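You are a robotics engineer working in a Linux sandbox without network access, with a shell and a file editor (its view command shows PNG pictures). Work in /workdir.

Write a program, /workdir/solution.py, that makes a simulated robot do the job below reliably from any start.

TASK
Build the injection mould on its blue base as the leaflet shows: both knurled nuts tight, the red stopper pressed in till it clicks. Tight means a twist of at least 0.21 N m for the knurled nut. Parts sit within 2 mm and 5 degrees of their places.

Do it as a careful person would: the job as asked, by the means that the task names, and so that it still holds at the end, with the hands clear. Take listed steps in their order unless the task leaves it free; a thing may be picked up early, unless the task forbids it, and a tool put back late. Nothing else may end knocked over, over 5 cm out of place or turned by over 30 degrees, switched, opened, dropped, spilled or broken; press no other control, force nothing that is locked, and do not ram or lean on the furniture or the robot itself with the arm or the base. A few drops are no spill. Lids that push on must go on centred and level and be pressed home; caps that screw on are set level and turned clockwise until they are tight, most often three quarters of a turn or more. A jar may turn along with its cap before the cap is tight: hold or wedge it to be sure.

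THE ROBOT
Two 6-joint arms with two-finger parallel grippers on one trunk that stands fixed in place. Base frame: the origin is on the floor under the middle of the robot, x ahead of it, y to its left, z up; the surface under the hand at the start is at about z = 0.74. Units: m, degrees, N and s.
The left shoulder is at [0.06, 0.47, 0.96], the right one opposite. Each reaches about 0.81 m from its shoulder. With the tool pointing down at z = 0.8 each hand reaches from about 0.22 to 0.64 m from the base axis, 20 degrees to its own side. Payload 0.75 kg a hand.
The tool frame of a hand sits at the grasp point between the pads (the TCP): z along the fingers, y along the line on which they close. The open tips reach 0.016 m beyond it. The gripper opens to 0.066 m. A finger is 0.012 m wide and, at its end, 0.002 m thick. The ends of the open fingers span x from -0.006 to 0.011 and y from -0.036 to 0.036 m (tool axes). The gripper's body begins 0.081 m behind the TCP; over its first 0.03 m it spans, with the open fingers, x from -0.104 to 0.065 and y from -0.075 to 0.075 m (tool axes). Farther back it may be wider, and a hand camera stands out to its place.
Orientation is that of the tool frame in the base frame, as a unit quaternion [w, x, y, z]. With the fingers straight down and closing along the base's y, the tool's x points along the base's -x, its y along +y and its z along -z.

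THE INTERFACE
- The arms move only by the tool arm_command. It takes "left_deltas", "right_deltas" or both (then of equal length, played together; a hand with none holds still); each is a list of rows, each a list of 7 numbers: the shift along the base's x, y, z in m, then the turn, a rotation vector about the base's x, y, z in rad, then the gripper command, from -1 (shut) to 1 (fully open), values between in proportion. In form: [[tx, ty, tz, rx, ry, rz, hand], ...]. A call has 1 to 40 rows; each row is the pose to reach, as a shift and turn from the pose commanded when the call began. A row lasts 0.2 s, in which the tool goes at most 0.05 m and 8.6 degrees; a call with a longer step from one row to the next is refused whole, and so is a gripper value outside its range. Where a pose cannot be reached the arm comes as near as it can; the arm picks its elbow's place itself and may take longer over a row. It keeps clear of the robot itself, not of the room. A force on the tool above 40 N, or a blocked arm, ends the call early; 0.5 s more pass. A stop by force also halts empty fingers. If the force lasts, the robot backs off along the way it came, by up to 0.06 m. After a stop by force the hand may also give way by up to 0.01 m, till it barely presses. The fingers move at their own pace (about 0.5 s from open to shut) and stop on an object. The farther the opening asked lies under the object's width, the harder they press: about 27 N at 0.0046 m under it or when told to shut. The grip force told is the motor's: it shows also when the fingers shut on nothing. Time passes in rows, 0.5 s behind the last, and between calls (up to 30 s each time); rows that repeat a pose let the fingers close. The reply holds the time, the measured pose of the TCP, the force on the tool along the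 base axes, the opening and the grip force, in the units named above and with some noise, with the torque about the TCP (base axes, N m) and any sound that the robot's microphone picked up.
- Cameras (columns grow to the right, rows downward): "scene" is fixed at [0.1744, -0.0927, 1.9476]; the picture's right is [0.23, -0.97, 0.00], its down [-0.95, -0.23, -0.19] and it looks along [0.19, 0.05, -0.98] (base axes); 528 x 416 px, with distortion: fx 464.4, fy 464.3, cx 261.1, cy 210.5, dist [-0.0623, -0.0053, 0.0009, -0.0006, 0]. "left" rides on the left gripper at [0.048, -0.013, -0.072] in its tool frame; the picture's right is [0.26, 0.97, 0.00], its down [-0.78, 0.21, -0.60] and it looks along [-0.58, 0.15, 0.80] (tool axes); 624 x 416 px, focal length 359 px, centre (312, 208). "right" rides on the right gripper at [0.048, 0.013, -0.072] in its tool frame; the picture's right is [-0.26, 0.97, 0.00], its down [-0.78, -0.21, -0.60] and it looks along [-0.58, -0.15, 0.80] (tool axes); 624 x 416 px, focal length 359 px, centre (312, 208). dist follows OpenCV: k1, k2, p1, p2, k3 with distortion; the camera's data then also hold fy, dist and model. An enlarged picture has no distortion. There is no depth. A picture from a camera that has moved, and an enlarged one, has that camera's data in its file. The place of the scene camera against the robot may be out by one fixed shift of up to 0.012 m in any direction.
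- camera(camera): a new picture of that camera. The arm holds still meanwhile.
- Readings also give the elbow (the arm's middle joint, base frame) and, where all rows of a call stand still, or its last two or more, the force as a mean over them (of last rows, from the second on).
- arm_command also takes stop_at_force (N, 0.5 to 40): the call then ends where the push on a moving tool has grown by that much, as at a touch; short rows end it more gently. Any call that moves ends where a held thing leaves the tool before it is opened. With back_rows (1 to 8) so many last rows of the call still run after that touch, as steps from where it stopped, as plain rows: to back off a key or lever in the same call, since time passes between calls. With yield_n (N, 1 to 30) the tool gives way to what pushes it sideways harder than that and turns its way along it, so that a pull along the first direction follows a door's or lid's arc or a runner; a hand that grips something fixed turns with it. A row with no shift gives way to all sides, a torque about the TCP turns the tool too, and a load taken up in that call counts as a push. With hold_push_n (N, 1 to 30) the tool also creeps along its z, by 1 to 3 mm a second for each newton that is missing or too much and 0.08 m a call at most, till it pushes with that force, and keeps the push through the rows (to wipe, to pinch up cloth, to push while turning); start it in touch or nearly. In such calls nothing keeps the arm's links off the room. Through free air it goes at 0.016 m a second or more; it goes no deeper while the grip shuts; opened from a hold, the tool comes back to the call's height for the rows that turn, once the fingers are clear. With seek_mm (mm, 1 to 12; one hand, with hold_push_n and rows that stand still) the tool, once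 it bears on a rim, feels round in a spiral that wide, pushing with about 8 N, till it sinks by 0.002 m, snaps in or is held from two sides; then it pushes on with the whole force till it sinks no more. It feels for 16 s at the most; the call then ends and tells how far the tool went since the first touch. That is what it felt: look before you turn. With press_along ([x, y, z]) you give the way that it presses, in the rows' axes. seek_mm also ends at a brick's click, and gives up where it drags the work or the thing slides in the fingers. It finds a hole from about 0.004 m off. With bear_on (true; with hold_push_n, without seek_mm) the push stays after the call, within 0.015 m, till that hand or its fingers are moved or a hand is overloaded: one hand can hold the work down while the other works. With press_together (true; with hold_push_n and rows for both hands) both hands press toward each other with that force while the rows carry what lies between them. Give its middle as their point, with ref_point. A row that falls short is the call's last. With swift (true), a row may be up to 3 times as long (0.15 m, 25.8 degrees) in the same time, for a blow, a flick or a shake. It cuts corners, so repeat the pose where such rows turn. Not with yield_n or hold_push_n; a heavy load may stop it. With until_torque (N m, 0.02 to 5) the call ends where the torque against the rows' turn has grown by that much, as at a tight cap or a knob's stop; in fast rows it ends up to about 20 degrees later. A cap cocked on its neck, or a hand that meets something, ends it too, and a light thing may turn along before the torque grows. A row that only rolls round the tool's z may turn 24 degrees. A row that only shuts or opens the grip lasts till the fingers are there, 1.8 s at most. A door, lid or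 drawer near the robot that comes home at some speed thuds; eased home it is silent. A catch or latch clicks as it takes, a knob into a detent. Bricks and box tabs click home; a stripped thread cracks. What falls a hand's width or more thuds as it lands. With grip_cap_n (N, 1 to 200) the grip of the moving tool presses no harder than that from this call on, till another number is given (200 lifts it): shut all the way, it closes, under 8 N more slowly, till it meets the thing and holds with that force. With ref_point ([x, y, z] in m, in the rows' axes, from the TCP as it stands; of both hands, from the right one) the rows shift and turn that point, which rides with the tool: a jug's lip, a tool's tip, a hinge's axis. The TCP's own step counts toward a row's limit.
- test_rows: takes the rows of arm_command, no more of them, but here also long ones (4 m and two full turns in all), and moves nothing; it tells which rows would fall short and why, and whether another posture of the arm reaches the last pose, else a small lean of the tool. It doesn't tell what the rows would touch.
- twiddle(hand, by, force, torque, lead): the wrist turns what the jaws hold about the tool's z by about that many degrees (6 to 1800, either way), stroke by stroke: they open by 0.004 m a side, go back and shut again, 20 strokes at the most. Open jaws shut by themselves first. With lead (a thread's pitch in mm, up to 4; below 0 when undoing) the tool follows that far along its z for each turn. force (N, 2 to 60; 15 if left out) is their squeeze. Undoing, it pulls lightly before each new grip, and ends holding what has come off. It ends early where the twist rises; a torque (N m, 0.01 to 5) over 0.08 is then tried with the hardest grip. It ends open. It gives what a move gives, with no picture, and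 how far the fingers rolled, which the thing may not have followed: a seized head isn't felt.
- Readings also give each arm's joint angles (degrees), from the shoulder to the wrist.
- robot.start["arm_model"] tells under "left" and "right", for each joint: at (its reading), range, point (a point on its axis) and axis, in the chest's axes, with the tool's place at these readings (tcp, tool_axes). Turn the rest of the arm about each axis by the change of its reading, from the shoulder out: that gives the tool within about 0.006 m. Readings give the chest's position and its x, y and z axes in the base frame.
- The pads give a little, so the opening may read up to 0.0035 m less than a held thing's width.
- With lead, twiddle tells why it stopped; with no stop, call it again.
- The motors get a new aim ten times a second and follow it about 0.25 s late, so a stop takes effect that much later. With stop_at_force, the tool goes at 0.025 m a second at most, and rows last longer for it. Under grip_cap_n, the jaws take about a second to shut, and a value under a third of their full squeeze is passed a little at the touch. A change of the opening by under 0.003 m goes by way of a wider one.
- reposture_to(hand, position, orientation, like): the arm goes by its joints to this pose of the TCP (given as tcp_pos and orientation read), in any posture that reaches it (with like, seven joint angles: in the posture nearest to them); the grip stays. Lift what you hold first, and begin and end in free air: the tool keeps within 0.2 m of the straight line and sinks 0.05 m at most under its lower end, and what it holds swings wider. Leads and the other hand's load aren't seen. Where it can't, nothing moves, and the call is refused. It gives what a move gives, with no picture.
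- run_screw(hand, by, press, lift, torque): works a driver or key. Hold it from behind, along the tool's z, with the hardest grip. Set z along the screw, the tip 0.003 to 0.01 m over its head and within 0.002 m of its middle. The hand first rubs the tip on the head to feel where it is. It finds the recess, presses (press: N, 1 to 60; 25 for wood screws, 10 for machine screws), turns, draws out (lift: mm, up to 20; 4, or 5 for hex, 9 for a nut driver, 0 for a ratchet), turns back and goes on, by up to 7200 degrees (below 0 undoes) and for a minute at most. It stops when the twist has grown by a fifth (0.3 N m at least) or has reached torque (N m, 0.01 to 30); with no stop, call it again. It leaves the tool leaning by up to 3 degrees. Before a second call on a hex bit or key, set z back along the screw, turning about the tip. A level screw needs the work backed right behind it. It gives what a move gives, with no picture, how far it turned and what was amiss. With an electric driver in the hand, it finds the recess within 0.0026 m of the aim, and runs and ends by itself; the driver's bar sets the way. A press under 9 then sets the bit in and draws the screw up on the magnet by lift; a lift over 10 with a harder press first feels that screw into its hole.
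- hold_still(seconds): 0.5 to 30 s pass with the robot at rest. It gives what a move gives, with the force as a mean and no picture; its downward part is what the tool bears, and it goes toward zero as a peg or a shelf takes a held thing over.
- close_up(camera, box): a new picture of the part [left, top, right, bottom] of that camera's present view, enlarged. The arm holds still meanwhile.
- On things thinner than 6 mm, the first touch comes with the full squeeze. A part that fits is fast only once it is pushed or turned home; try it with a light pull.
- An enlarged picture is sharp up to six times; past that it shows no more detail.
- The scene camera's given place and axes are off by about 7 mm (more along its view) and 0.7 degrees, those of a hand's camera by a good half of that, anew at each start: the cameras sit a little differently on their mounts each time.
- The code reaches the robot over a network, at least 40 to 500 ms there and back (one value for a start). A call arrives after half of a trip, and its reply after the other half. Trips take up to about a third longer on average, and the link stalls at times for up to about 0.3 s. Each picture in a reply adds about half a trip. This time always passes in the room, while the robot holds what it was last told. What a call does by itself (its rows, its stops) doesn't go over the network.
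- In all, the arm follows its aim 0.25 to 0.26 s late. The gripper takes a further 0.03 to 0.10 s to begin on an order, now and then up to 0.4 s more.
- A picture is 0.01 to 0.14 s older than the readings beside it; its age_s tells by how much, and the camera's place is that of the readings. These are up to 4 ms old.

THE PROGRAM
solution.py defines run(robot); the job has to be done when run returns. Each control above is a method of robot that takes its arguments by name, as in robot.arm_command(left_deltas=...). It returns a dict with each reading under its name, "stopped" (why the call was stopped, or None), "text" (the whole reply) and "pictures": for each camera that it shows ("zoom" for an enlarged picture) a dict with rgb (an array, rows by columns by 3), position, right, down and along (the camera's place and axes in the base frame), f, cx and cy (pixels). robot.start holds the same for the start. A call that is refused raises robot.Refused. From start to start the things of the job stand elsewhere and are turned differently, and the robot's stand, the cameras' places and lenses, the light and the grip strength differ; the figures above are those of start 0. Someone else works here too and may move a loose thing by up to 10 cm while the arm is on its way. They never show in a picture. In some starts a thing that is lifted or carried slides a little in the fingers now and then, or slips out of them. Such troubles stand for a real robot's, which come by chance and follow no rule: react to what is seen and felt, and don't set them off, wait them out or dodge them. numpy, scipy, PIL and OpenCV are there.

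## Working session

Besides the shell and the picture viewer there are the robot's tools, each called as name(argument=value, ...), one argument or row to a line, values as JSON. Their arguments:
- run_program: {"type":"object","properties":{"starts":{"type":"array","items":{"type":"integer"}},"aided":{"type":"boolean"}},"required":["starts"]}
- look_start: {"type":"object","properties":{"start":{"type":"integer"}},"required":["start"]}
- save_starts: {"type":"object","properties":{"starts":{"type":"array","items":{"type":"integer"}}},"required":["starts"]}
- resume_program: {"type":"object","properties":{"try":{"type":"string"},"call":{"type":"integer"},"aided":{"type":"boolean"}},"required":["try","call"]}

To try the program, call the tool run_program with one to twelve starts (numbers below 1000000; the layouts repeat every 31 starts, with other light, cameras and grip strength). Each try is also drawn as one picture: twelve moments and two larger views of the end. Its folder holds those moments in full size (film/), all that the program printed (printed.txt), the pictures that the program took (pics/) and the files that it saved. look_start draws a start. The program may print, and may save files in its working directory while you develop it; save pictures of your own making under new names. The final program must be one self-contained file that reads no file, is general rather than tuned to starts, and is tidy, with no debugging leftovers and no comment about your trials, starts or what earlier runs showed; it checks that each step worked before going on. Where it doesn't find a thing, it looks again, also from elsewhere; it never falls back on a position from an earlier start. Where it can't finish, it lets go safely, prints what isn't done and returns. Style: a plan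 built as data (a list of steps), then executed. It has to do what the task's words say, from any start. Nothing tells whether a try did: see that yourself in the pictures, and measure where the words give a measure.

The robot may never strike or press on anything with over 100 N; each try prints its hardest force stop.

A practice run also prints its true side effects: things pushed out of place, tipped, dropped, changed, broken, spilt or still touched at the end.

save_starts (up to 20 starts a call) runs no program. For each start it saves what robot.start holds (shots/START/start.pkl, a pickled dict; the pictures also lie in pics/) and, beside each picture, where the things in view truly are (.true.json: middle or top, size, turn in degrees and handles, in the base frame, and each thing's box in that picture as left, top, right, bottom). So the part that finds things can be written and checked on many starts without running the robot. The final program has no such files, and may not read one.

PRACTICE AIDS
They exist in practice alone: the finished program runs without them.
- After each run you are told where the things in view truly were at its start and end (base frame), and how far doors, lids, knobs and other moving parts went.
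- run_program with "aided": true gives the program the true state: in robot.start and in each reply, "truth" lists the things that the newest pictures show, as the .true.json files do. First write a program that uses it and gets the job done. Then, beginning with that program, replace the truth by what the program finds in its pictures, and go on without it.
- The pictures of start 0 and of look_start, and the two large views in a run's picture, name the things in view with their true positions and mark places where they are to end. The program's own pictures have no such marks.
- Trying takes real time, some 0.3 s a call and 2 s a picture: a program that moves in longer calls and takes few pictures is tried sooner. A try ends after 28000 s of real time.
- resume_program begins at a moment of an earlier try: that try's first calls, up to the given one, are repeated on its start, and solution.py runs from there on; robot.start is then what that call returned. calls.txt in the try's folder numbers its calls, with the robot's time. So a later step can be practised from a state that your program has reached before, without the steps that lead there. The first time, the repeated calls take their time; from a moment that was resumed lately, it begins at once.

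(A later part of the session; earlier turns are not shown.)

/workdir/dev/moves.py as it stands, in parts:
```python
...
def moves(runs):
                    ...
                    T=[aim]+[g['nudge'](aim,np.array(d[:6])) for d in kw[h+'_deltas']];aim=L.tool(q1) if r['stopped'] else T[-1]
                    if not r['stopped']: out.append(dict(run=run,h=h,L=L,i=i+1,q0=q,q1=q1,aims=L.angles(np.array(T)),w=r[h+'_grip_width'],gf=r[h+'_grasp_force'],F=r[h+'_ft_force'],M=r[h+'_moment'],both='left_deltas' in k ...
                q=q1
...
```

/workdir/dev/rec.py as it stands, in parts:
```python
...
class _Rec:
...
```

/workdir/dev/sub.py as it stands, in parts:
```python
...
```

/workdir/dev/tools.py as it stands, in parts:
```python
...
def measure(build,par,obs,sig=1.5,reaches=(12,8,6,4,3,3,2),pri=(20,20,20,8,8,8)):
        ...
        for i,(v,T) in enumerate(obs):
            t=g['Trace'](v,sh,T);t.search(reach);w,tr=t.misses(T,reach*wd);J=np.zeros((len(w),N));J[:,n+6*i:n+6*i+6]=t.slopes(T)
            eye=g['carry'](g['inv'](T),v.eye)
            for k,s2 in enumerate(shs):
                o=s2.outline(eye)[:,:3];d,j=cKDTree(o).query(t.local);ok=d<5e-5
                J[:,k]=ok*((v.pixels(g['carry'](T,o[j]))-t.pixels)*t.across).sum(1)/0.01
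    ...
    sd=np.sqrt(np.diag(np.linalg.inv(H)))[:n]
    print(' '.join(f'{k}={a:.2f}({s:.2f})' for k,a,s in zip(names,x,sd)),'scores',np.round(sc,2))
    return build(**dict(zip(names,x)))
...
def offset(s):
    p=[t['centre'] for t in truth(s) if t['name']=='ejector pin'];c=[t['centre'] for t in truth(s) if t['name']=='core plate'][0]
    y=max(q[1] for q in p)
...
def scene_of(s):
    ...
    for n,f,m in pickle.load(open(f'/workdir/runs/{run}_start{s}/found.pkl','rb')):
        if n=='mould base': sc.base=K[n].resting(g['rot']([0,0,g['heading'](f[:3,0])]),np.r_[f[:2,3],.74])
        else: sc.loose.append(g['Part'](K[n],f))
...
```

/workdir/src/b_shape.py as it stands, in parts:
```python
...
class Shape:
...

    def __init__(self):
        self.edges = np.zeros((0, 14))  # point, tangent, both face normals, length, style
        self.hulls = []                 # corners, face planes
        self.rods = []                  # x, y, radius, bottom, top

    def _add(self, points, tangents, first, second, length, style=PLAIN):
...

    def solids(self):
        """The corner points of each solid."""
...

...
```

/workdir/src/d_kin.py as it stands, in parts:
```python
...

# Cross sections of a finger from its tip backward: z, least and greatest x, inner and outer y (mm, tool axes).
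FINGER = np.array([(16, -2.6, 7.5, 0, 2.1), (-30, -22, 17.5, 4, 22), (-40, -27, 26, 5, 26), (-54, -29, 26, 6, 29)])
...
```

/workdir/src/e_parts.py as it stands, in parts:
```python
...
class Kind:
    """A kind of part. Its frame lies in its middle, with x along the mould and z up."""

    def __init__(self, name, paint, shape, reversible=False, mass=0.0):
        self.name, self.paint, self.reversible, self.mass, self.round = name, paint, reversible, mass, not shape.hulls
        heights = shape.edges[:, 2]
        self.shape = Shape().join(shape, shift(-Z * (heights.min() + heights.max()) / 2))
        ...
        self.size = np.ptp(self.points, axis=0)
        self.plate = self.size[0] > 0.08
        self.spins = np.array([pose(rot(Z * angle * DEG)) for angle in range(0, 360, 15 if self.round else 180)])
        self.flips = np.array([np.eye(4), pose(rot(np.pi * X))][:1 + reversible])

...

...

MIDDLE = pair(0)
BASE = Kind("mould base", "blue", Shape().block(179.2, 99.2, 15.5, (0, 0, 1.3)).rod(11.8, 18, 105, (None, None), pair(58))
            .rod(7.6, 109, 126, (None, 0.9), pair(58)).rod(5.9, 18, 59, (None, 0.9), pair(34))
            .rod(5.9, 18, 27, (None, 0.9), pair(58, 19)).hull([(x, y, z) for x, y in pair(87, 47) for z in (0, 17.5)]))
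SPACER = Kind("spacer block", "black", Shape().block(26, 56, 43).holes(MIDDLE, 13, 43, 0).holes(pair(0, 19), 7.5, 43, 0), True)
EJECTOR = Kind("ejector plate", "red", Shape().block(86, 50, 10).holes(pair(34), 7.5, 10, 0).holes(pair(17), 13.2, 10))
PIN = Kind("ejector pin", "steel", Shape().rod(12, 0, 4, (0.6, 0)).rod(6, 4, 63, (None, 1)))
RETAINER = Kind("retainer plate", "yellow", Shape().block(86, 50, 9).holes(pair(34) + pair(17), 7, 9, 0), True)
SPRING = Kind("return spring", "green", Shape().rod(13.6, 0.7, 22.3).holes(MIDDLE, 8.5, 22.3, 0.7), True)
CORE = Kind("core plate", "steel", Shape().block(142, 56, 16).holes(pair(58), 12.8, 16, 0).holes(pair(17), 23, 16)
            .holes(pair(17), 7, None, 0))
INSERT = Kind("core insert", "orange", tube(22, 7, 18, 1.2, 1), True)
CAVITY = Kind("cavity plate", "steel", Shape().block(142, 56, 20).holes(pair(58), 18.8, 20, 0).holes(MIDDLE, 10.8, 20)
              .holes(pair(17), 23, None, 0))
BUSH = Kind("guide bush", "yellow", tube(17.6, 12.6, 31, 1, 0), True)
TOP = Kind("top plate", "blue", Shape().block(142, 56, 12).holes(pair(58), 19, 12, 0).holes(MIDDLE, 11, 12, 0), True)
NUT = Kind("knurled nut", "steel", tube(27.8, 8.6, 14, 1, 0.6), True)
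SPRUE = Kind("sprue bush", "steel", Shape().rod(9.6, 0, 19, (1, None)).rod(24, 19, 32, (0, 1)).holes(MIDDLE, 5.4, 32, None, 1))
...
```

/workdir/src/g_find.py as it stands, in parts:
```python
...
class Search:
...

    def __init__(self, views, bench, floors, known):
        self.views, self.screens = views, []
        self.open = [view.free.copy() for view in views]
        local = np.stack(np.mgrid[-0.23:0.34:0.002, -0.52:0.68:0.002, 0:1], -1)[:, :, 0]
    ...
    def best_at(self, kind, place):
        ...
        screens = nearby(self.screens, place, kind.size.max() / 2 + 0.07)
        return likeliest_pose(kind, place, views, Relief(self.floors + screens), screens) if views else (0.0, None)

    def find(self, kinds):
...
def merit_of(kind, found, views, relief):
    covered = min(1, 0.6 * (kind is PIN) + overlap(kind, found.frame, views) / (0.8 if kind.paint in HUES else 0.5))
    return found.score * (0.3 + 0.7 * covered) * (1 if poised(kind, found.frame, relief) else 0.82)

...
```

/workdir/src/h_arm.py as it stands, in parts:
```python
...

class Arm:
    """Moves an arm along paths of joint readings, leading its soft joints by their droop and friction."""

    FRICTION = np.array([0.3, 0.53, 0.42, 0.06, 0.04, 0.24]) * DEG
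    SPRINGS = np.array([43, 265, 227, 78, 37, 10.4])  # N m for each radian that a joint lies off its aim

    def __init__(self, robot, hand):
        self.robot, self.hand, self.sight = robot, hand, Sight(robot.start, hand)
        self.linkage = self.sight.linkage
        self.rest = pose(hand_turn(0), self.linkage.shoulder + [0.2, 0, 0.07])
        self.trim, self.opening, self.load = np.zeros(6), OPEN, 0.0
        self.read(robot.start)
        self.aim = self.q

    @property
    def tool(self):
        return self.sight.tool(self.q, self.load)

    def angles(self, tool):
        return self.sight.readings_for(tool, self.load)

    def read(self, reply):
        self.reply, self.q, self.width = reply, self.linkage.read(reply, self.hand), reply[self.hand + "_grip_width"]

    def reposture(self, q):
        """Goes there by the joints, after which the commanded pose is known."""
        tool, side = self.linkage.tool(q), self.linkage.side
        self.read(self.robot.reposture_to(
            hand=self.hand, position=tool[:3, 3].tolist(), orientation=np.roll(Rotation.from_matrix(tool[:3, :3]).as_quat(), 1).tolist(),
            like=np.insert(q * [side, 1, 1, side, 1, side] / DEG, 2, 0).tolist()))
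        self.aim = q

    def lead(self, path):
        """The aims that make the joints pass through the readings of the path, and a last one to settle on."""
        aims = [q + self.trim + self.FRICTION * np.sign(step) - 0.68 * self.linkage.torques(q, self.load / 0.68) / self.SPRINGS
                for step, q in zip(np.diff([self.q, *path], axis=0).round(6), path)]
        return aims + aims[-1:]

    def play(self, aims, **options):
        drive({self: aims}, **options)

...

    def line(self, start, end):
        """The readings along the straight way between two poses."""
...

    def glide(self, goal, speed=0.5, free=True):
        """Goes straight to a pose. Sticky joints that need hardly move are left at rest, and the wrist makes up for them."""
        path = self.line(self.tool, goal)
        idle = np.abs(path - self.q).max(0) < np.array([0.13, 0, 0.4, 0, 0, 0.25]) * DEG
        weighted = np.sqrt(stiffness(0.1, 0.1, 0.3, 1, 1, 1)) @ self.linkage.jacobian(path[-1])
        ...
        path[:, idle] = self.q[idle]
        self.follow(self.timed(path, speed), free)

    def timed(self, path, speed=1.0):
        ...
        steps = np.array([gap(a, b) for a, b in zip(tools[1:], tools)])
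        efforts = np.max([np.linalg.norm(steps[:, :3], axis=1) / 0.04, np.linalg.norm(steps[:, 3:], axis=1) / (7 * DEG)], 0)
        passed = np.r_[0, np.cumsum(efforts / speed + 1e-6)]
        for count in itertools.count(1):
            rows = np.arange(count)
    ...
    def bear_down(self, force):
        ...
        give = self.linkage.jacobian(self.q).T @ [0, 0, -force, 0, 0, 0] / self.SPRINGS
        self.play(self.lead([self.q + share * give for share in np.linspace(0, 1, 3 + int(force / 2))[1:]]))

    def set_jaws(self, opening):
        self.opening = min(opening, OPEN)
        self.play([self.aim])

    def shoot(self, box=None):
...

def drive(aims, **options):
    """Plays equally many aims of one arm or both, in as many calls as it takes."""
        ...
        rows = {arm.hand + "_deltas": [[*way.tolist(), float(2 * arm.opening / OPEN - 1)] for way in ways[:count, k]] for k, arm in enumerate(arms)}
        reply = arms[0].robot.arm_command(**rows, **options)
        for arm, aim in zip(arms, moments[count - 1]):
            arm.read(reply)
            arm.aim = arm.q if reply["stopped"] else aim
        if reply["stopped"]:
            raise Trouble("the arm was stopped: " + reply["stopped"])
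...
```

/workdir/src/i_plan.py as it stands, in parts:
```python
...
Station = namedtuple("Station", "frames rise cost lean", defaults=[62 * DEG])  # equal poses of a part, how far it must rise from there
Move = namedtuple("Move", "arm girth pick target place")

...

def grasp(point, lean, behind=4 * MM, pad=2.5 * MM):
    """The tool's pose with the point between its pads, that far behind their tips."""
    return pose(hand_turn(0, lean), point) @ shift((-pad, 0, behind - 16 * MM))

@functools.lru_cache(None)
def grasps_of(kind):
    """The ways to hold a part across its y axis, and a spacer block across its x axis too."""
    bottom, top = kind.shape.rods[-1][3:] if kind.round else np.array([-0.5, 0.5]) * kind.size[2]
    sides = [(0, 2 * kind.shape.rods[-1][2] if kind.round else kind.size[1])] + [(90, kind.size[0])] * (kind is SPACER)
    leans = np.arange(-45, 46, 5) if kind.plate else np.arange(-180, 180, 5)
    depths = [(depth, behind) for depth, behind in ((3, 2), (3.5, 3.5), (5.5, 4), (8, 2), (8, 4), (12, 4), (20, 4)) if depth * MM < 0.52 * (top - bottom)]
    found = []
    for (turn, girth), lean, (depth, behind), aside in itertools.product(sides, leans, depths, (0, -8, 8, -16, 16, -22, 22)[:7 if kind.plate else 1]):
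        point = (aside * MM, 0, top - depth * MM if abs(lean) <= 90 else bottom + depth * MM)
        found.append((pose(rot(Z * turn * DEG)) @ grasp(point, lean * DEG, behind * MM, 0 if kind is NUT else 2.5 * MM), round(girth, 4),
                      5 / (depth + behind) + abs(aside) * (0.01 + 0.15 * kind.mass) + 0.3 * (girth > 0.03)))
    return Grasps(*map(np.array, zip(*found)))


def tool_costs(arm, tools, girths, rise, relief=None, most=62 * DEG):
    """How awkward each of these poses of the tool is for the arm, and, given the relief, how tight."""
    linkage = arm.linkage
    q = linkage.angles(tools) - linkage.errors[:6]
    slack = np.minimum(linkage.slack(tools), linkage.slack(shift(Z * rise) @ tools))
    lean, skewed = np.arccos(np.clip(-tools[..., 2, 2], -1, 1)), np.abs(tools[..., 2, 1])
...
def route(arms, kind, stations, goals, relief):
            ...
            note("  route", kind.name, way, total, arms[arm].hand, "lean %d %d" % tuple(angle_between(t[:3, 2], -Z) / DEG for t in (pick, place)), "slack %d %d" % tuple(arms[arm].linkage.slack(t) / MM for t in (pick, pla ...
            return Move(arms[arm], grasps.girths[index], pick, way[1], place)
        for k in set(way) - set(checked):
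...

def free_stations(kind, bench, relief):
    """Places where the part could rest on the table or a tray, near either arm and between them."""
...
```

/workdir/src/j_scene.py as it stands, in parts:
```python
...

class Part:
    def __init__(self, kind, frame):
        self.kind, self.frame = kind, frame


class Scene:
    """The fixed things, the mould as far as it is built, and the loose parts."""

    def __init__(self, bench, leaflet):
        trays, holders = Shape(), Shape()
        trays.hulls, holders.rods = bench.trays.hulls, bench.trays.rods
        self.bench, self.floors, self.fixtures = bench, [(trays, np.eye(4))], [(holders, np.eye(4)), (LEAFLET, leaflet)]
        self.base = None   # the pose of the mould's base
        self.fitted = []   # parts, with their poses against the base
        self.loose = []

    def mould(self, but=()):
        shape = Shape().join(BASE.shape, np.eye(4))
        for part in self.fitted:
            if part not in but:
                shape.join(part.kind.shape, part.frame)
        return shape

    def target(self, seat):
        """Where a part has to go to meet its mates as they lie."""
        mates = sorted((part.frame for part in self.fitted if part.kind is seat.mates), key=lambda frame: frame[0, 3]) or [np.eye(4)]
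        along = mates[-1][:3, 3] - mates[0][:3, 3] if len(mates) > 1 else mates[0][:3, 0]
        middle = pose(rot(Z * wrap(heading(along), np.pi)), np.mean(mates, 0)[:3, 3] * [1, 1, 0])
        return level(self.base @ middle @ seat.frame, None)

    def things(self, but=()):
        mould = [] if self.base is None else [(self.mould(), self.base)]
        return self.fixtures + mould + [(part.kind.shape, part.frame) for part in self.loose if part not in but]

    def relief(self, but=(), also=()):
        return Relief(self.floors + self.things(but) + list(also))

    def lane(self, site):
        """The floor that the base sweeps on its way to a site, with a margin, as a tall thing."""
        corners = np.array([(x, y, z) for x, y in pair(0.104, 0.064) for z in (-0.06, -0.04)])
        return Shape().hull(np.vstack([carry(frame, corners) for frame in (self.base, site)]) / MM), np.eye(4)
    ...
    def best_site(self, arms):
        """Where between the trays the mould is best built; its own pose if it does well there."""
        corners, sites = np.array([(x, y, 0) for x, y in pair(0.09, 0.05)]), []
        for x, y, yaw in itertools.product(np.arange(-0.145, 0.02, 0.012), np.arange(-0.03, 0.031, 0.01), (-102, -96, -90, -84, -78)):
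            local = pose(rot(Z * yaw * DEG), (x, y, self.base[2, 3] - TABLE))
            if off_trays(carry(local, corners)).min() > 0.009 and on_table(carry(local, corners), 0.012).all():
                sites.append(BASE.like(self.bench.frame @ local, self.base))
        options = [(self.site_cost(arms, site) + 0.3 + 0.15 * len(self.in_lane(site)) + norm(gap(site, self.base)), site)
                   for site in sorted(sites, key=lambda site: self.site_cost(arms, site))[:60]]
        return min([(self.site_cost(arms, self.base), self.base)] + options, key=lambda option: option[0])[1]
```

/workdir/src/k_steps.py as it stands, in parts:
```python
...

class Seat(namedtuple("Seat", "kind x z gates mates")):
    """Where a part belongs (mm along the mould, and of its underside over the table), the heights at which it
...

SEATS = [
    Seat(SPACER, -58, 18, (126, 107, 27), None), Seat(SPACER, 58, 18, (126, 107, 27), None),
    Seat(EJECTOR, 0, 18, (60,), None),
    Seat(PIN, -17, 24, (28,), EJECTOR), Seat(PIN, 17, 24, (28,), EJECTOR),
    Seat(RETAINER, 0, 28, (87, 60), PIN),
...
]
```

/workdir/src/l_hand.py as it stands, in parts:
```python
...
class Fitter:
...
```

View /tmp/m.png

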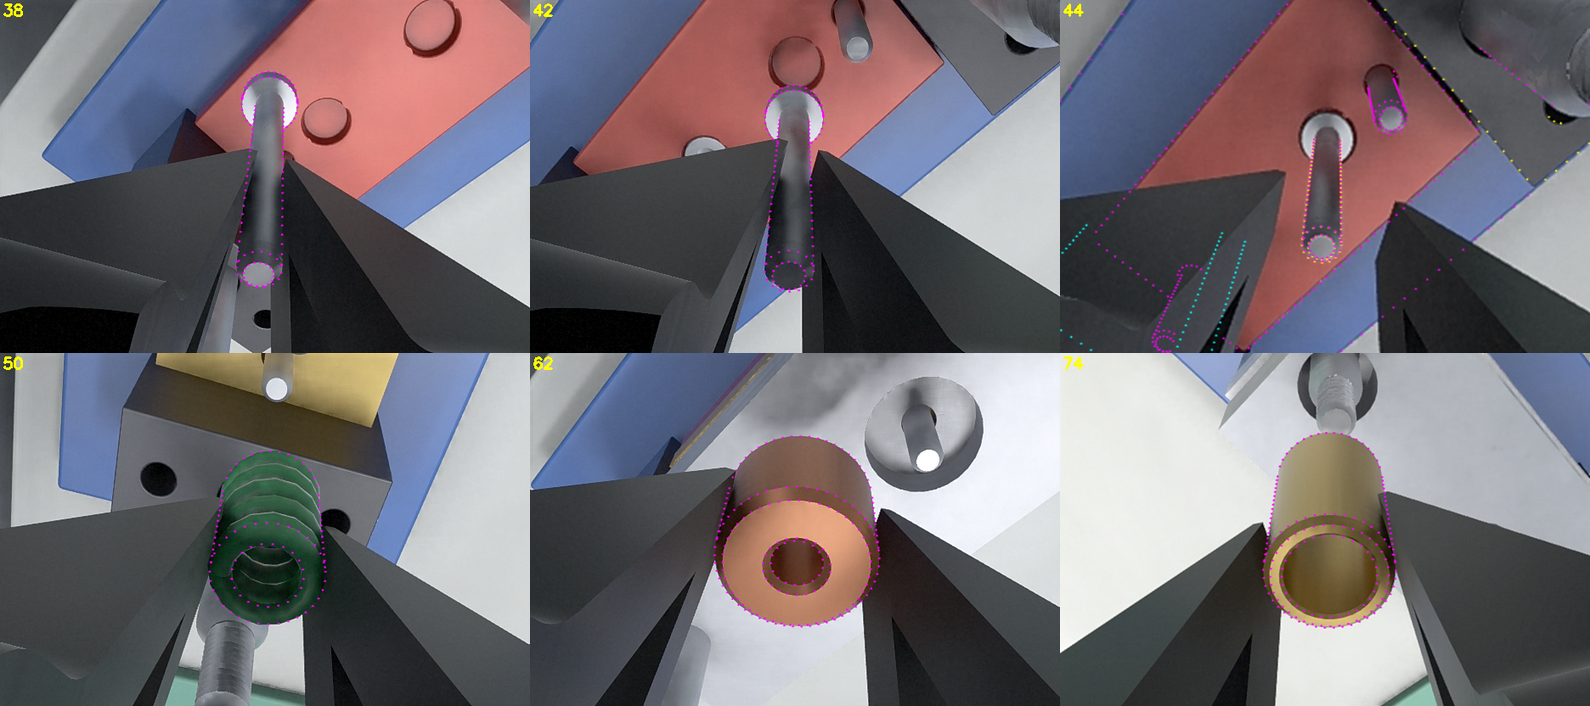

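```bash
cd /workdir && export OMP_NUM_THREADS=1 && python3 - <<'E'
import sys;sys.path.insert(0,'dev')
from sub import *
sub('/workdir/dev/tools.py',"o=s2.outline(eye)[:,:3]","o=s2.outline(eye,v.focal*1e-3>2.8*np.linalg.norm(eye))[:,:3]")
sub('/workdir/dev/tools.py',"t=g['Trace'](v,sh,T);t.search(reach)","t=g['Trace'](v,sh,T,getattr(v,'screens',()));t.search(reach)")
sub('/workdir/dev/tools.py',"'scores',np.round(sc,2))","'score',np.round(np.mean(sc),3),len(sc))")
open('/workdir/dev/tools.py','a').write('''def noted(run,word=''):
    """(text, view, items) of noted pictures; view.screens = the held part"""
    g=sys.modules['__main__'].__dict__;K={k.name:k for k in g['KINDS']}
    log,notes=runlog(run);st=pickle.loads([kw['state'] for c,p,t,kw in notes if 'state' in kw][0])
    P=[];last=log[0][2]
    for c,kw,r in log[1:]:
        if isinstance(r,str): continue
        if 'time_s' in r: last=r
        for p in r['pictures'].values(): P.append((p,kw['camera'],last[kw['camera']+'_grip_width'],last[kw['camera']+'_grasp_force']))
    out=[];held=None
    for c,p,t,kw in notes:
        if 'view' not in kw: continue
        if t.split()[0]=='grip': held=(K[kw['items'][0][0]].shape,g['inv'](kw['view'])@kw['items'][0][1])
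        if t.strip().startswith(word):
            pic,h,w,gf=P[p-1];a=st['arms'][h=='right'];tr=g['Shape']();tr.hulls,tr.rods=st['bench'][1:3]
            v=g['View'](rgb(pic),kw['view'],g['finger_solids'](w),a[1],(a[2],tr));v.no=p;v.run=run
            v.screens=[(held[0],kw['view']@held[1])] if gf>5 and held and t.split()[0]!='grip' else []
            out.append((t.strip(),v,kw['items']))
    return out
''')
E
cat > /tmp/t.py <<'E'
import sys,re,collections;sys.path.insert(0,'dev')
from tools import *
load();K={k.name:k for k in KINDS}
runs=['015_start22','015_start1','015_start12','015_start14']
N=[n for r in runs for n in noted(r)]
mode=sys.argv[1]
if mode=='a':
  def build(L,W,top,bot,pd,pt,td,tc,tb,gd,gt,gc,sh,sl,sw,h1,h2):
    s=Shape().block(L,W,top-bot,(0,0,bot)).rod(pd,18,pt,(None,None),pair(58)).rod(td,tb,126,(None,tc),pair(58)).rod(gd,18,gt,(None,gc),pair(34))
    for x in(-58,58): s.block(sl,sw,sh,(x,0,18)).holes([(x,0)],h1,18+sh).holes([(x,19),(x,-19)],h2,18+sh)
    return s
  obs=[]
  for t,v,it in N:
    if t.startswith('mould') and 3<=len(it)<=7:
        v.screens=v.screens+[(K[k].shape,f) for k,f in it[3:]];obs.append([v,it[0][1]@shift(Z*BASE.points[:,2].min())])
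  f0=[o[1] for o in obs]
  measure(build,dict(L=179.2,W=99.2,top=16.8,bot=1.3,pd=11.8,pt=105,td=7.6,tc=.9,tb=109,gd=5.9,gt=59,gc=.9,sh=43,sl=26,sw=56,h1=13,h2=7.5),obs,sig=.5,reaches=(6,4,3,3),pri=(4,4,1,.3,.3,1))
  D=np.array([gap(o[1],f) for o,f in zip(obs,f0)])/np.repeat([MM,DEG],3);print(D.mean(0),D.std(0),np.mean([o[1][2,3] for o in obs]),np.std([o[1][2,3] for o in obs]))
else:
  for name,h,build,par in (
    ('ejector pin',63,lambda hd,hh,hc,hb,d,c:Shape().rod(hd,0,hh,(hb,hc)).rod(d,hh,63,(None,c)),dict(hd=12,hh=4,hc=.3,hb=.6,d=6,c=1)),
    ('core insert',18,lambda d,c,i,ic:tube(d,i,18,c,ic),dict(d=22,c=1.2,i=7,ic=1)),
    ('guide bush',31,lambda d,c,i:tube(d,i,31,c,0),dict(d=17.6,c=1,i=12.6)),
    ('return spring',23,lambda d,e,i:Shape().rod(d,e,23-e).holes(MIDDLE,i,23-e,e),dict(d=13.6,e=.7,i=8.5)),
    ('ejector plate',10,lambda L,W,a,b:Shape().block(L,W,10).holes(pair(34),a,10,0).holes(pair(17),b,10),dict(L=86,W=50,a=7.5,b=13.2)),
    ('retainer plate',9,lambda L,W,a,b:Shape().block(L,W,9).holes(pair(34),a,9,0).holes(pair(17),b,9,0),dict(L=86,W=50,a=7,b=7)),
    ('core plate',16,lambda L,W,a,b:Shape().block(L,W,16).holes(pair(58),a,16,0).holes(pair(17),b,16),dict(L=142,W=56,a=12.8,b=23)),
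    ('cavity plate',20,lambda L,W,a,b:Shape().block(L,W,20).holes(pair(58),a,20,0).holes(pair(0),b,20),dict(L=142,W=56,a=18.8,b=10.8))):
    obs=[[v,it[0][1]@shift(-Z*h/2*MM)] for t,v,it in N if re.match('(grip|confirm) '+name,t) and float(t.split('[')[0].split()[-1])>.45]
    f0=[o[1] for o in obs];print(name,end=' ')
    measure(build,par,obs,sig=.4,reaches=(6,4,3,3),pri=(1,1,.5,1,1,1))
    D=np.array([gap(o[1],f) for o,f in zip(obs,f0)])/np.repeat([MM,DEG],3);print('   ',D.mean(0))
E
python3 /tmp/t.py a & python3 /tmp/t.py b; wait
```

```text
ejector pin hd=11.76(0.04) hh=4.18(0.30) hc=0.10(0.27) hb=0.55(0.13) d=6.05(0.04) c=0.99(0.03) score 0.752 5
    [-0.087  0.093 -0.069  0.127  0.08  -0.   ]
core insert d=22.12(0.06) c=1.21(0.02) i=7.10(0.04) ic=1.02(0.02) score 0.741 7
    [-0.002 -0.082 -0.021 -0.074 -0.455 -0.016]
guide bush d=17.50(0.09) c=0.87(0.03) i=13.26(0.08) score 0.705 2
    [-0.004 -0.046  0.004 -0.108  0.088 -0.001]
return spring d=13.55(0.05) e=0.86(0.16) i=8.51(0.05) score 0.623 8
    [-0.015  0.036  0.022  0.094  0.26  -0.001]
ejector plate L=85.92(0.08) W=49.81(0.06) a=7.32(0.05) b=13.45(0.03) score 0.8 12
    [-0.061  0.087  0.23   0.146 -0.15   0.001]
retainer plate L=86.12(0.18) W=50.09(0.10) a=6.68(0.11) b=6.96(0.06) score 0.87 4
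    [ 0.026 -0.061 -0.193 -0.093 -0.132 -0.005]
core plate L=142.41(0.25) W=56.20(0.10) a=12.41(0.15) b=22.57(0.05) score 0.82 4
    [ 0.    -0.045 -0.17   0.002  0.226 -0.033]
cavity plate L=142.05(0.28) W=55.98(0.16) a=18.54(0.14) b=10.72(0.10) score 0.778 2
    [ 0.016  0.022 -0.041  0.05  -0.071  0.011]
L=178.54(0.13) W=99.34(0.09) top=17.67(0.13) bot=1.81(0.48) pd=12.01(0.04) pt=105.00(0.50) td=7.95(0.03) tc=1.13(0.09) tb=109.00(0.50) gd=6.05(0.05) gt=60.25(0.14) gc=2.91(0.15) sh=42.77(0.08) sl=25.94(0.04) sw=55.85(0.05) h1=13.44(0.07) h2=7.31(0.05) score 0.739 25
[-0.108 -0.06   0.003 -0.011  0.142 -0.054] [0.279 0.391 0.364 0.275 0.142 0.224] 0.739596986595242 0.0007568145183654686
```

```bash
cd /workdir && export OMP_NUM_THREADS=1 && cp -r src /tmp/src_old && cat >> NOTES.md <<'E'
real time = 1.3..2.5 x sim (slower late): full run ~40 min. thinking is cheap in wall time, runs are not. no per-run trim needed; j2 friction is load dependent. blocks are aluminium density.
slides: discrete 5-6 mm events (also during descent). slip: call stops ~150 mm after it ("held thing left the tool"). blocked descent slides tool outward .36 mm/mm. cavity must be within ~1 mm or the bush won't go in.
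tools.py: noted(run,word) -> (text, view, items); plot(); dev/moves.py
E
cat > /tmp/e.py <<'E'
import sys;sys.path.insert(0,'dev')
from sub import *
# ---- parts
between('e_p','    def __init__(self, name','        heights =','''    def __init__(self, name, paint, shape, reversible=False, hooks=()):
        self.name, self.paint, self.reversible, self.hooks, self.round = name, paint, reversible, hooks, not shape.hulls
''')
sub('e_p','''z up."""''','''z up; a fingertip fits into its hooks."""''')
sub('e_p','''        self.plate = self.size[0] > 0.08
''','''        self.plate, self.mass = self.size[0] > 0.08, 2600 * self.size.prod()
''')
between('e_p','BASE = Kind','NUT = Kind','''BASE = Kind("mould base", "blue", Shape().block(178.6, 99.3, 15.8, (0, 0, 1.8)).rod(12, 18, 105, (None, None), pair(58))
            .rod(7.95, 109, 126, (None, 1.1), pair(58)).rod(6, 18, 60, (None, 1), pair(34))
            .rod(6, 18, 27, (None, 1), pair(58, 19)).hull([(x, y, z) for x, y in pair(87, 47) for z in (0, 2)]))
SPACER = Kind("spacer block", "black", Shape().block(26, 55.9, 42.8).holes(MIDDLE, 13.4, 42.8, 0).holes(pair(0, 19), 7.3, 42.8, 0), True)
EJECTOR = Kind("ejector plate", "red", Shape().block(86, 49.9, 10).holes(pair(34), 7.3, 10, 0).holes(pair(17), 13.4, 10))
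PIN = Kind("ejector pin", "steel", Shape().rod(11.8, 0, 4, (0.6, 0)).rod(6, 4, 63, (None, 1)))
RETAINER = Kind("retainer plate", "yellow", Shape().block(86, 50, 9).holes(pair(34) + pair(17), 6.9, 9, 0), True)
SPRING = Kind("return spring", "green", Shape().rod(13.55, 0.8, 22.2).holes(MIDDLE, 8.5, 22.2, 0.8), True)
CORE = Kind("core plate", "steel", Shape().block(142, 56, 16).holes(pair(58), 12.6, 16, 0).holes(pair(17), 22.6, 16)
            .holes(pair(17), 7, None, 0), hooks=(-17, 17))
INSERT = Kind("core insert", "orange", tube(22.05, 7.1, 18, 1.2, 1), True)
CAVITY = Kind("cavity plate", "steel", Shape().block(142, 56, 20).holes(pair(58), 18.6, 20, 0).holes(MIDDLE, 10.7, 20)
              .holes(pair(17), 23, None, 0), hooks=(-58, 58))
BUSH = Kind("guide bush", "yellow", tube(17.55, 13.3, 31, 0.9, 0), True)
TOP = Kind("top plate", "blue", Shape().block(142, 56, 12).holes(pair(58), 19, 12, 0).holes(MIDDLE, 11, 12, 0), True, (-58, 58))
''')
sub('b','''    def solids(self):''','''    def blocks(self):
        """Only the solids that have flat faces."""
        shape = Shape()
        shape.hulls = self.hulls
        return shape

    def solids(self):''')
# ---- finding
sub('g','''    covered = min(1, 0.6 * (kind is PIN) + overlap(kind, found.frame, views) / (0.8 if kind.paint in HUES else 0.5))
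''','''    covered = min(1, overlap(kind, found.frame, views) / (0.8 if kind.paint in HUES else 0.5))
''')
sub('g','''    def __init__(self, views, bench, floors, known):
        self.views, self.screens = views, []
''','''    def __init__(self, views, bench, floors, known, decoys=()):
        self.views, self.screens, self.decoys = views, [], decoys
''')
sub('g','''        return likeliest_pose(kind, place, views, Relief(self.floors + screens), screens) if views else (0.0, None)
''','''        if not views:
            return 0.0, None
        merit, frame = likeliest_pose(kind, place, views, Relief(self.floors + screens), screens + nearby(self.floors[1:], place, 0.1))
        return merit * 0.6 ** sum(norm(frame[:3, 3] - decoy) < 0.015 for decoy in self.decoys), frame
''')
# ---- arm
between('h','class Arm:','    def line(self','''class Arm:
    """Moves an arm along paths of joint readings, leading its soft joints by their droop and friction."""

    SPRINGS = np.array([43, 265, 227, 78, 37, 10.4])                 # N m for each radian that a joint lies off its aim
    FRICTION = np.array([0.32, 0.13, 0.44, 0.11, 0.08, 0.31]) * DEG  # how far a joint trails its aim
    BINDING = np.array([0, 0.108, 0, 0, 0, 0]) * DEG                 # and how much farther for each N m on it
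    BORNE = np.array([0, 0.21, 0.41, 0, 0.7, 0])                     # the share of the links' weight that causes no droop

    def __init__(self, robot, hand):
        self.robot, self.hand, self.sight = robot, hand, Sight(robot.start, hand)
        self.linkage = self.sight.linkage
        self.rest = pose(hand_turn(0), self.linkage.shoulder + [0.2, 0, 0.07])
        self.read(robot.start)
        self.aim, self.adrift, self.opening = self.q, True, OPEN  # when adrift, the aim is only roughly known
        self.held, self.grip, self.girth = None, None, None       # the kind of part in the hand, its pose in the tool's frame, its width
        self.origin = self.tool[:3, 3]                            # where the last move began

    @property
    def load(self):
        return self.held.mass if self.held else 0.0

    @property
    def tool(self):
        return self.sight.tool(self.q, self.load)

    @property
    def carried(self):
        return self.tool @ self.grip

    def angles(self, tool):
        return self.sight.readings_for(tool, self.load)

    def read(self, reply):
        self.reply, self.q, self.width = reply, self.linkage.read(reply, self.hand), reply[self.hand + "_grip_width"]

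    def reposture(self, q):
        """Goes there by the joints, after which the commanded pose is known."""
        tool, side = self.linkage.tool(q), self.linkage.side
        self.read(self.robot.reposture_to(
            hand=self.hand, position=tool[:3, 3].tolist(), orientation=np.roll(Rotation.from_matrix(tool[:3, :3]).as_quat(), 1).tolist(),
            like=np.insert(q * [side, 1, 1, side, 1, side] / DEG, 2, 0).tolist()))
        self.aim, self.adrift = q, False

    def lead(self, path):
        """The aims that make the joints pass through the readings of the path, and a last one to settle on."""
        aims = []
        for step, q in zip(np.diff([self.q, *path], axis=0).round(6), path):
            torques = self.linkage.torques(q, self.load) - self.BORNE * self.linkage.torques(q)
            aims.append(q + (self.FRICTION + self.BINDING * np.abs(torques)) * np.sign(step) - torques / self.SPRINGS)
        return aims + aims[-1:]

    def follow(self, path):
        self.origin = self.tool[:3, 3]
        drive({self: self.lead(path)})
        note("    follow", self.hand, len(path), "miss", (gap(self.linkage.tool(self.q), self.linkage.tool(path[-1]))[:3] / MM).round(1), (self.q - path[-1]) / DEG, "F", self.reply[self.hand + "_ft_force"], "w %.1f" % (self.width / MM))
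        if self.has_lost():
            raise Trouble(f"the {self.held.name} slipped out of the fingers")

    def has_lost(self):
        return self.held is not None and self.width < max(0.5 * self.girth, self.girth - 6 * MM)

''')
sub('h','def glide(self, goal, speed=0.5, free=True):','def glide(self, goal, speed=0.5):')
sub('h','[0.13, 0, 0.4, 0, 0, 0.25]','[0.13, 0.1, 0.4, 0, 0, 0.25]')
sub('h','''        self.follow(self.timed(path, speed), free)
''','''        self.follow(self.timed(path, speed))

    def bring(self, frame, speed=0.5):
        """Takes the held part straight to a pose."""
        self.glide(frame @ inv(self.grip), speed)

    def settle(self, goal, tolerance, reach=0.0):
        """Aims at a pose again and again until the tool, and what is within reach of it, lies over its place."""
        for slack in np.linspace(1, 1.6, 14):
            self.glide(goal, 0.3)
            miss = gap(self.tool, goal)
            if norm(miss[:2]) + 0.7 * reach * abs(miss[5]) < slack * tolerance:
                break
        note("   settled", slack, miss / np.repeat([MM, DEG], 3))

    def rise(self, height):
        self.glide(shift(height * Z) @ self.tool)
        if self.adrift:
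            self.reposture(self.lead([self.q])[0])
''')
sub('h','''        efforts = np.max([np.linalg.norm(steps[:, :3], axis=1) / 0.04, np.linalg.norm(steps[:, 3:], axis=1) / (7 * DEG)], 0)
        passed = np.r_[0, np.cumsum(efforts / speed + 1e-6)]
''','''        efforts = np.max([np.linalg.norm(steps[:, :3], axis=1) / ((0.03 if self.held else 0.04) * speed),
                          np.linalg.norm(steps[:, 3:], axis=1) / (7 * DEG * speed), np.abs(np.diff(path, axis=0))[:, :3].max(1) / (7 * DEG)], 0)
        passed = np.r_[0, np.cumsum(efforts + 1e-6)]
''')
sub('h','''        self.play(self.lead([self.q + share * give for share in np.linspace(0, 1, 3 + int(force / 2))[1:]]))
''','''        self.follow([self.q + share * give for share in np.linspace(0, 1, 3 + int(force / 2))[1:]])
''')
sub('h','        self.play([self.aim])\n','        drive({self: [self.aim]})\n')
sub('h','def drive(aims, **options):','def drive(aims):')
sub('h','(**rows, **options)','(**rows)')
sub('h','''            arm.aim = arm.q if reply["stopped"] else aim
''','''            arm.aim, arm.adrift = (arm.q, True) if reply["stopped"] else (aim, arm.adrift)
''')
# ---- planning
sub('i','''Move = namedtuple("Move", "arm girth pick target place")''','''Move = namedtuple("Move", "arm girth pick target frame")  # the tool's pose at the pick; the next station, and the part's pose there''')
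between('i','def grasps_of','def tool_costs','''def grasps_of(kind):
    """The ways to hold a part across its y axis, a spacer block across its x axis too, and a short round part by its ends."""
    bottom, top = kind.shape.rods[-1][3:] if kind.round else np.array([-0.5, 0.5]) * kind.size[2]
    sides = [(0, 2 * kind.shape.rods[-1][2] if kind.round else kind.size[1])] + [(90, kind.size[0])] * (kind is SPACER)
    leans = np.arange(-45, 46, 5) if kind.plate else np.arange(-180, 180, 5)
    depths = [(depth, behind) for depth, behind in ((3, 2), (3.5, 3.5), (5.5, 4), (8, 2), (8, 6), (10, 4), (11, 6.5), (20, 4))
              if depth * MM < 0.56 * (top - bottom)]
    asides = (0, -8, 8, -16, 16, -22, 22) if kind.plate else (0,)
    found = []
    for (turn, girth), lean, (depth, behind), aside in itertools.product(sides, leans, depths, asides):
        point = (aside * MM, 0, top - depth * MM if abs(lean) <= 90 else bottom + depth * MM)
        found.append((pose(rot(Z * turn * DEG)) @ grasp(point, lean * DEG, behind * MM, 0 if kind is NUT else TIP[0]), round(girth, 4),
                      8 / (depth + behind) + abs(aside) * (0.01 + 0.15 * kind.mass) + 0.3 * (girth > 0.03)))
    if kind.round and 0.015 < kind.size[2] < 0.04:
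        found.append((pose(rot(X * 90 * DEG)) @ grasp(0 * X, 0, 3 * MM), round(kind.size[2], 4), 1.5))
    return Grasps(*map(np.array, zip(*found)))


''')
sub('i','pad=2.5 * MM):','pad=TIP[0]):')
sub('i','behind - 16 * MM))','behind - TIP[2]))')
sub('d','''# Cross sections''','''TIP = np.array([2.5, 0, 16]) * MM  # the point between the fingertips in the tool's frame

# Cross sections''')
sub('d','''-1.0])

TIP''','''-1.0])
TIP''')
sub('i','pick, way[1], place)','pick, way[1], place @ inv(pick) @ stations[0].frames[0])')
sub('i','''def free_stations(''','''def cheapest_pose(arm, stations, relief):
    """The best pose at one of the stations for the part as the arm holds it now, or None."""
    options = [(NEVER, None)]
    for station in stations:
        frames = (station.frames[:, None, None] @ arm.held.flips[:, None] @ arm.held.spins).reshape(-1, 4, 4)
        costs = tool_costs(arm, shift(3 * MM * Z) @ frames @ inv(arm.grip), arm.girth, station.rise, relief, station.lean + 3 * DEG)
        options.append((costs.min() + station.cost, frames[costs.argmin()]))
    return min(options, key=lambda option: option[0])[1]


def dragged(frame, point, step, count):
    """The poses of a plate as a point of it is drawn on by so many equal steps."""
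    frames = [frame]
    for _ in range(count):
        lever = frames[-1][:3, :3] @ point * [1, 1, 0]
        frames.append(shift(step) @ about(carry(frames[-1], point), np.cross(lever, step) / (0.039 ** 2 + lever @ lever)) @ frames[-1])
    return np.array(frames)


def drag_for(arms, kind, frame, bench, relief):
    """How shut fingers in a hole can draw a plate to where it can be grasped: the arm, its two poses, and the plate's new pose."""
    grasps = grasps_of(kind)
    handy = grasps.poses[grasps.costs < grasps.costs.min() + 0.4]

    def ease(frame, relief=None):
        tools = (frame @ kind.spins[:, None] @ handy).reshape(-1, 4, 4)
        return min(tool_costs(arm, tools, grasps.girths[0], 0.03, relief, 22 * DEG).min() for arm in arms)

    options = []
    for x, way in itertools.product(kind.hooks, spokes(24)):
        hole = np.array([x * MM, 0, np.sign(frame[2, 2]) * (kind.size[2] / 2 - 6 * MM)])
        frames = dragged(frame, hole, 0.01 * way, 12)
        for count, end in enumerate(frames[1:], 1):
            points = carry(end, kind.points)
            floor = TABLE + (10 if frame[2, 3] - kind.size[2] / 2 > TABLE + 2 * MM else 2) * MM
            if relief.under(points, min(2 * count, 6)).max() > floor or not on_table(carry(inv(bench), end[:3, 3]), 0.04):
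                break
            uneven = np.ptp(relief.under(end[:3, 3] + 0.015 * spokes(8))) > MM or relief.under(end[:3, 3]) != relief.under(frame[:3, 3])
            options.append((ease(end) + 0.03 * count + uneven, end, carry(frame, hole), carry(end, hole) + 0.006 * way))
    turns = np.array([pose(hand_turn(yaw * DEG, lean * DEG)) for yaw in range(0, 360, 15) for lean in range(0, 36, 5)]) @ shift(-TIP)
    drags = [(NEVER, None)]
    for cost, end, *places in sorted(options, key=lambda option: option[0])[:40]:
        cost += ease(end, relief) - ease(end)
        for arm in arms:
            costs = sum(tool_costs(arm, shift(place) @ turns, 0.0, 0.02, relief) for place in places) / 2
            drags.append((cost + costs.min(), (arm, *(shift(place) @ turns[costs.argmin()] for place in places), end)))
    note("  drag", len(options), min(drag[0] for drag in drags))
    return min(drags, key=lambda drag: drag[0])[1]


def pillar_hold(arm, base, site, relief):
    """The tool's pose against the base for drawing it by the pillar on the arm's own side, or None."""
    outward = np.sign(-arm.linkage.side * base[1, 0])
    holds = np.array([pose(rot(Z * (heading(-outward * X) + yaw * DEG)), 0.058 * outward * X) @ grasp(z * Z, lean * DEG, 8 * MM)
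                      for yaw in range(-70, 71, 10) for lean in range(25, 61, 5) for z in (-0.01, 0.005, 0.02, 0.035)])
    costs = tool_costs(arm, base @ holds, PILLAR + 6 * MM, 0.03, relief) + tool_costs(arm, site @ holds, PILLAR, 0.03) + 20 * holds[:, 2, 3]
    note("  hold", costs.min(), holds[costs.argmin()][:3, 2:].T.ravel())
    return holds[costs.argmin()] if costs.min() < NEVER / 2 else None


def free_stations(''')
sub('e_p','MIDDLE = pair(0)\n','MIDDLE = pair(0)\nPILLAR = 12 * MM\n')
between('j','class Part:','    def lane(','''class Part:
    """A loose part. One that was seen only just now is recognised again more readily."""

    def __init__(self, kind, frame, fresh=False):
        self.kind, self.frame, self.fresh = kind, frame, fresh


def level(frame):
    return pose(rot(Z * heading(frame[:3, 0])), frame[:3, 3])


class Scene:
    """The fixed things, the mould as far as it is built, the loose parts, and those that are missing."""

    def __init__(self, bench, leaflet):
        holders = Shape()
        holders.rods = bench.trays.rods
        self.bench, self.floors, self.fixtures = bench, [(bench.trays.blocks(), np.eye(4))], [(holders, np.eye(4)), (LEAFLET, leaflet)]
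        self.base, self.placed = None, False  # the pose of the mould's base, and whether it stands within easy reach
        self.fitted = {}                      # for each seat that is filled, its part's pose against the base
        self.loose = [Part(PIN, PIN.resting(np.eye(3), place)) for place in bench.pins]
        self.missing = [Part(kind, None) for kind in [BASE] + [seat.kind for seat in SEATS] if kind is not PIN]
        self.decoys = []                      # places where a part seemed to be but was not

    def mould(self):
        shape = Shape().join(BASE.shape, np.eye(4))
        for seat, frame in self.fitted.items():
            shape.join(seat.kind.shape, frame)
        return shape

    def standing(self):
        """The base's pose, set flat on the table."""
        return BASE.resting(level(self.base)[:3, :3], np.r_[self.base[:2, 3], TABLE])

    def target(self, seat):
        """Where a part has to go to meet its mates as they lie."""
        mates = [frame for other, frame in self.fitted.items() if other.kind is seat.mates] or [np.eye(4)]
        along = mates[1][:3, 3] - mates[0][:3, 3] if len(mates) > 1 else mates[0][:3, 0]
        middle = pose(rot(Z * wrap(heading(along), np.pi)), np.mean(mates, 0)[:3, 3] * [1, 1, 0])
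        return level(self.base @ middle @ seat.frame)

    def parts(self, but=None):
        """The kind and the pose of each part whose place is known."""
        built = [(BASE, np.eye(4))] + [(seat.kind, frame) for seat, frame in self.fitted.items()]
        return ([(kind, self.base @ frame) for kind, frame in built if not self.lacks(BASE)]
                + [(part.kind, part.frame) for part in self.loose if part is not but])

    def things(self, but=None):
        return self.fixtures + [(kind.shape, frame) for kind, frame in self.parts(but)]

    def relief(self, but=None, also=()):
        return Relief(self.floors + self.things(but) + list(also))

    def lacks(self, kind):
        return any(part.kind is kind for part in self.missing)

    def lose(self, part):
        self.loose = [other for other in self.loose if other is not part]
        self.missing.append(part)
        self.decoys += [part.frame[:3, 3]] * part.fresh

    def search(self, views, parts, least=LIKELY):
        """Takes up those of the missing parts that the views show; they may lie on other parts."""
        paints = {part.kind.paint for part in parts}
        floors = [(kind.shape.blocks(), frame) for kind, frame in self.parts() if not kind.round and kind.paint not in paints]
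        others = [(kind.shape if kind.round or kind.paint in paints else kind.shape.pegs(), frame) for kind, frame in self.parts()]
        known = self.fixtures + [(shape, frame) for shape, frame in others if shape.solids()]
        for kind, frame, merit in Search(views, self.bench.frame, self.floors + floors, known, self.decoys).find([part.kind for part in parts]):
            note("found", kind.name, frame[:3, 3] / MM, "tilt %d" % (angle_between(frame[:3, 2], Z) / DEG), merit, **(dict(view=views[-1].frame, items=[(kind.name, frame)]) if len(parts) < 3 else {}))
            if merit >= least:
                self.missing.remove(next(part for part in parts if part.kind is kind and part in self.missing))
                if kind is BASE:
                    self.base, self.placed = BASE.like(frame, frame if self.base is None else self.base), False
                else:
                    self.loose.append(Part(kind, frame, len(parts) < 4))

''')
sub('j','''        holders = Shape()
        holders.rods = bench.trays.rods
        self.bench, self.floors, self.fixtures = bench, [(bench.trays.blocks(), np.eye(4))], [(holders, np.eye(4)), (LEAFLET, leaflet)]
''','''        self.bench, self.floors = bench, [(bench.trays.blocks(), np.eye(4))]
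        self.fixtures = [(bench.trays.pegs(), np.eye(4)), (LEAFLET, leaflet)]
''')
sub('b','''    def __init__(self):
        self.edges = np.zeros((0, 14))  # point, tangent, both face normals, length, style
        self.hulls = []                 # corners, face planes
        self.rods = []                  # x, y, radius, bottom, top
''','''    def __init__(self, hulls=(), rods=()):
        self.edges = np.zeros((0, 14))  # point, tangent, both face normals, length, style
        self.hulls = list(hulls)        # corners, face planes
        self.rods = list(rods)          # x, y, radius, bottom, top
''')
between('b','    def blocks(self):','    def solids','''    def blocks(self):
        return Shape(hulls=self.hulls)

    def pegs(self):
        return Shape(rods=self.rods)

''')
sub('j','''        corners, sites = np.array([(x, y, 0) for x, y in pair(0.09, 0.05)]), []
''','''        base, corners, sites = self.standing(), np.array([(x, y, 0) for x, y in pair(0.09, 0.05)]), []
''')
sub('j','is best built; its own pose if it does well there.','is best built; None if it does well where it stands.')
sub('j','(x, y, self.base[2, 3] - TABLE)','(x, y, base[2, 3] - TABLE)')
sub('j','local, self.base))','local, base))')
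sub('j','norm(gap(site, self.base)), site)','norm(gap(site, base)), site)')
sub('j','[(self.site_cost(arms, self.base), self.base)]','[(self.site_cost(arms, base), None)]')
between('k','class Seat','    @property','''class Seat(namedtuple("Seat", "kind x z gates mates floats", defaults=[None, False])):
    """Where a part belongs (mm along the mould, and of its underside over the table), the heights at which it
    has to slip over or into something on its way down, the kind of part whose place it must follow, and
    whether it floats there, so that the hand has to centre it."""

''')
between('k','SEATS = [',None,'''SEATS = [
    Seat(SPACER, -58, 18, (126, 107, 27)), Seat(SPACER, 58, 18, (126, 107, 27)),
    Seat(EJECTOR, 0, 18, (60,)),
    Seat(PIN, -17, 24, (28,), EJECTOR), Seat(PIN, 17, 24, (28,), EJECTOR),
    Seat(RETAINER, 0, 28, (87, 60), PIN),
    Seat(SPRING, -34, 37.8, (61,)), Seat(SPRING, 34, 37.8, (61,)),
    Seat(CORE, 0, 60.8, (126, 107, 87)),
    Seat(INSERT, -17, 68.8, (87, 77), CORE), Seat(INSERT, 17, 68.8, (87, 77), CORE),
    Seat(CAVITY, 0, 76.8, (126, 87), floats=True),
    Seat(BUSH, -58, 76.8, (126, 107, 97), CAVITY), Seat(BUSH, 58, 76.8, (126, 107, 97), CAVITY),
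    Seat(TOP, 0, 96.8, (126, 108), BUSH),
    Seat(NUT, -58, 108.8, (126,)), Seat(NUT, 58, 108.8, (126,)),
    Seat(SPRUE, 0, 89.8, (109, 97), TOP),
    Seat(RING, 0, 108.8, (122,), SPRUE),
    Seat(STOPPER, 0, 114.6, (122,), SPRUE),
]
''')
E
python3 /tmp/e.py && rm src/l_hand.py
cat > src/l_look.py <<'E'


# ---------------------------------------------------------------- looking

# Poses from which an arm surveys the bench: ahead of and inward from its shoulder, height, inward yaw, lean.
SURVEY = ((0.27, 0.02, 1.03, 0, -20), (0.27, 0.20, 1.03, 0, -20), (0.30, 0.34, 1.03, 0, -20), (0.24, 0.40, 1.03, 10, -12),
          (0.36, 0.42, 1.0, 20, 5), (0.38, 0.27, 0.98, -70, 0), (0.45, 0.22, 1.0, 0, -3), (0.46, 0.0, 1.0, 0, -7),
          (0.42, -0.03, 0.98, 80, -10))
MOULD_PRIOR = stiffness(4, 4, 1.5, 0.3, 0.3, 1)


class Watcher:
    """Moves the arms about, and keeps what is known of the bench up to date by their cameras."""

    def __init__(self, robot):
        self.robot, self.arms, self.scene = robot, [], None
        self.asides = itertools.cycle((0, 0.04, -0.04, 0.02, -0.02))  # each survey looks from other places

    def survey(self):
        """Each arm's shots of the whole bench."""
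        shots, aside = [[], []], next(self.asides)
        for arm, own in zip(self.arms, shots):
            side, foot = arm.linkage.side, arm.linkage.shoulder * [1, 1, 0]
            arm.opening = OPEN
            for x, y, z, yaw, lean in SURVEY:
                tool = pose(hand_turn(side * (yaw * DEG - 8 * aside), lean * DEG), foot + [x, side * (y - aside), z])
                arm.follow(arm.timed(arm.line(arm.tool, tool)))
                own.append(arm.shoot())
            arm.follow(arm.timed(arm.line(arm.tool, arm.rest)))
        return shots

    def search_survey(self, shots):
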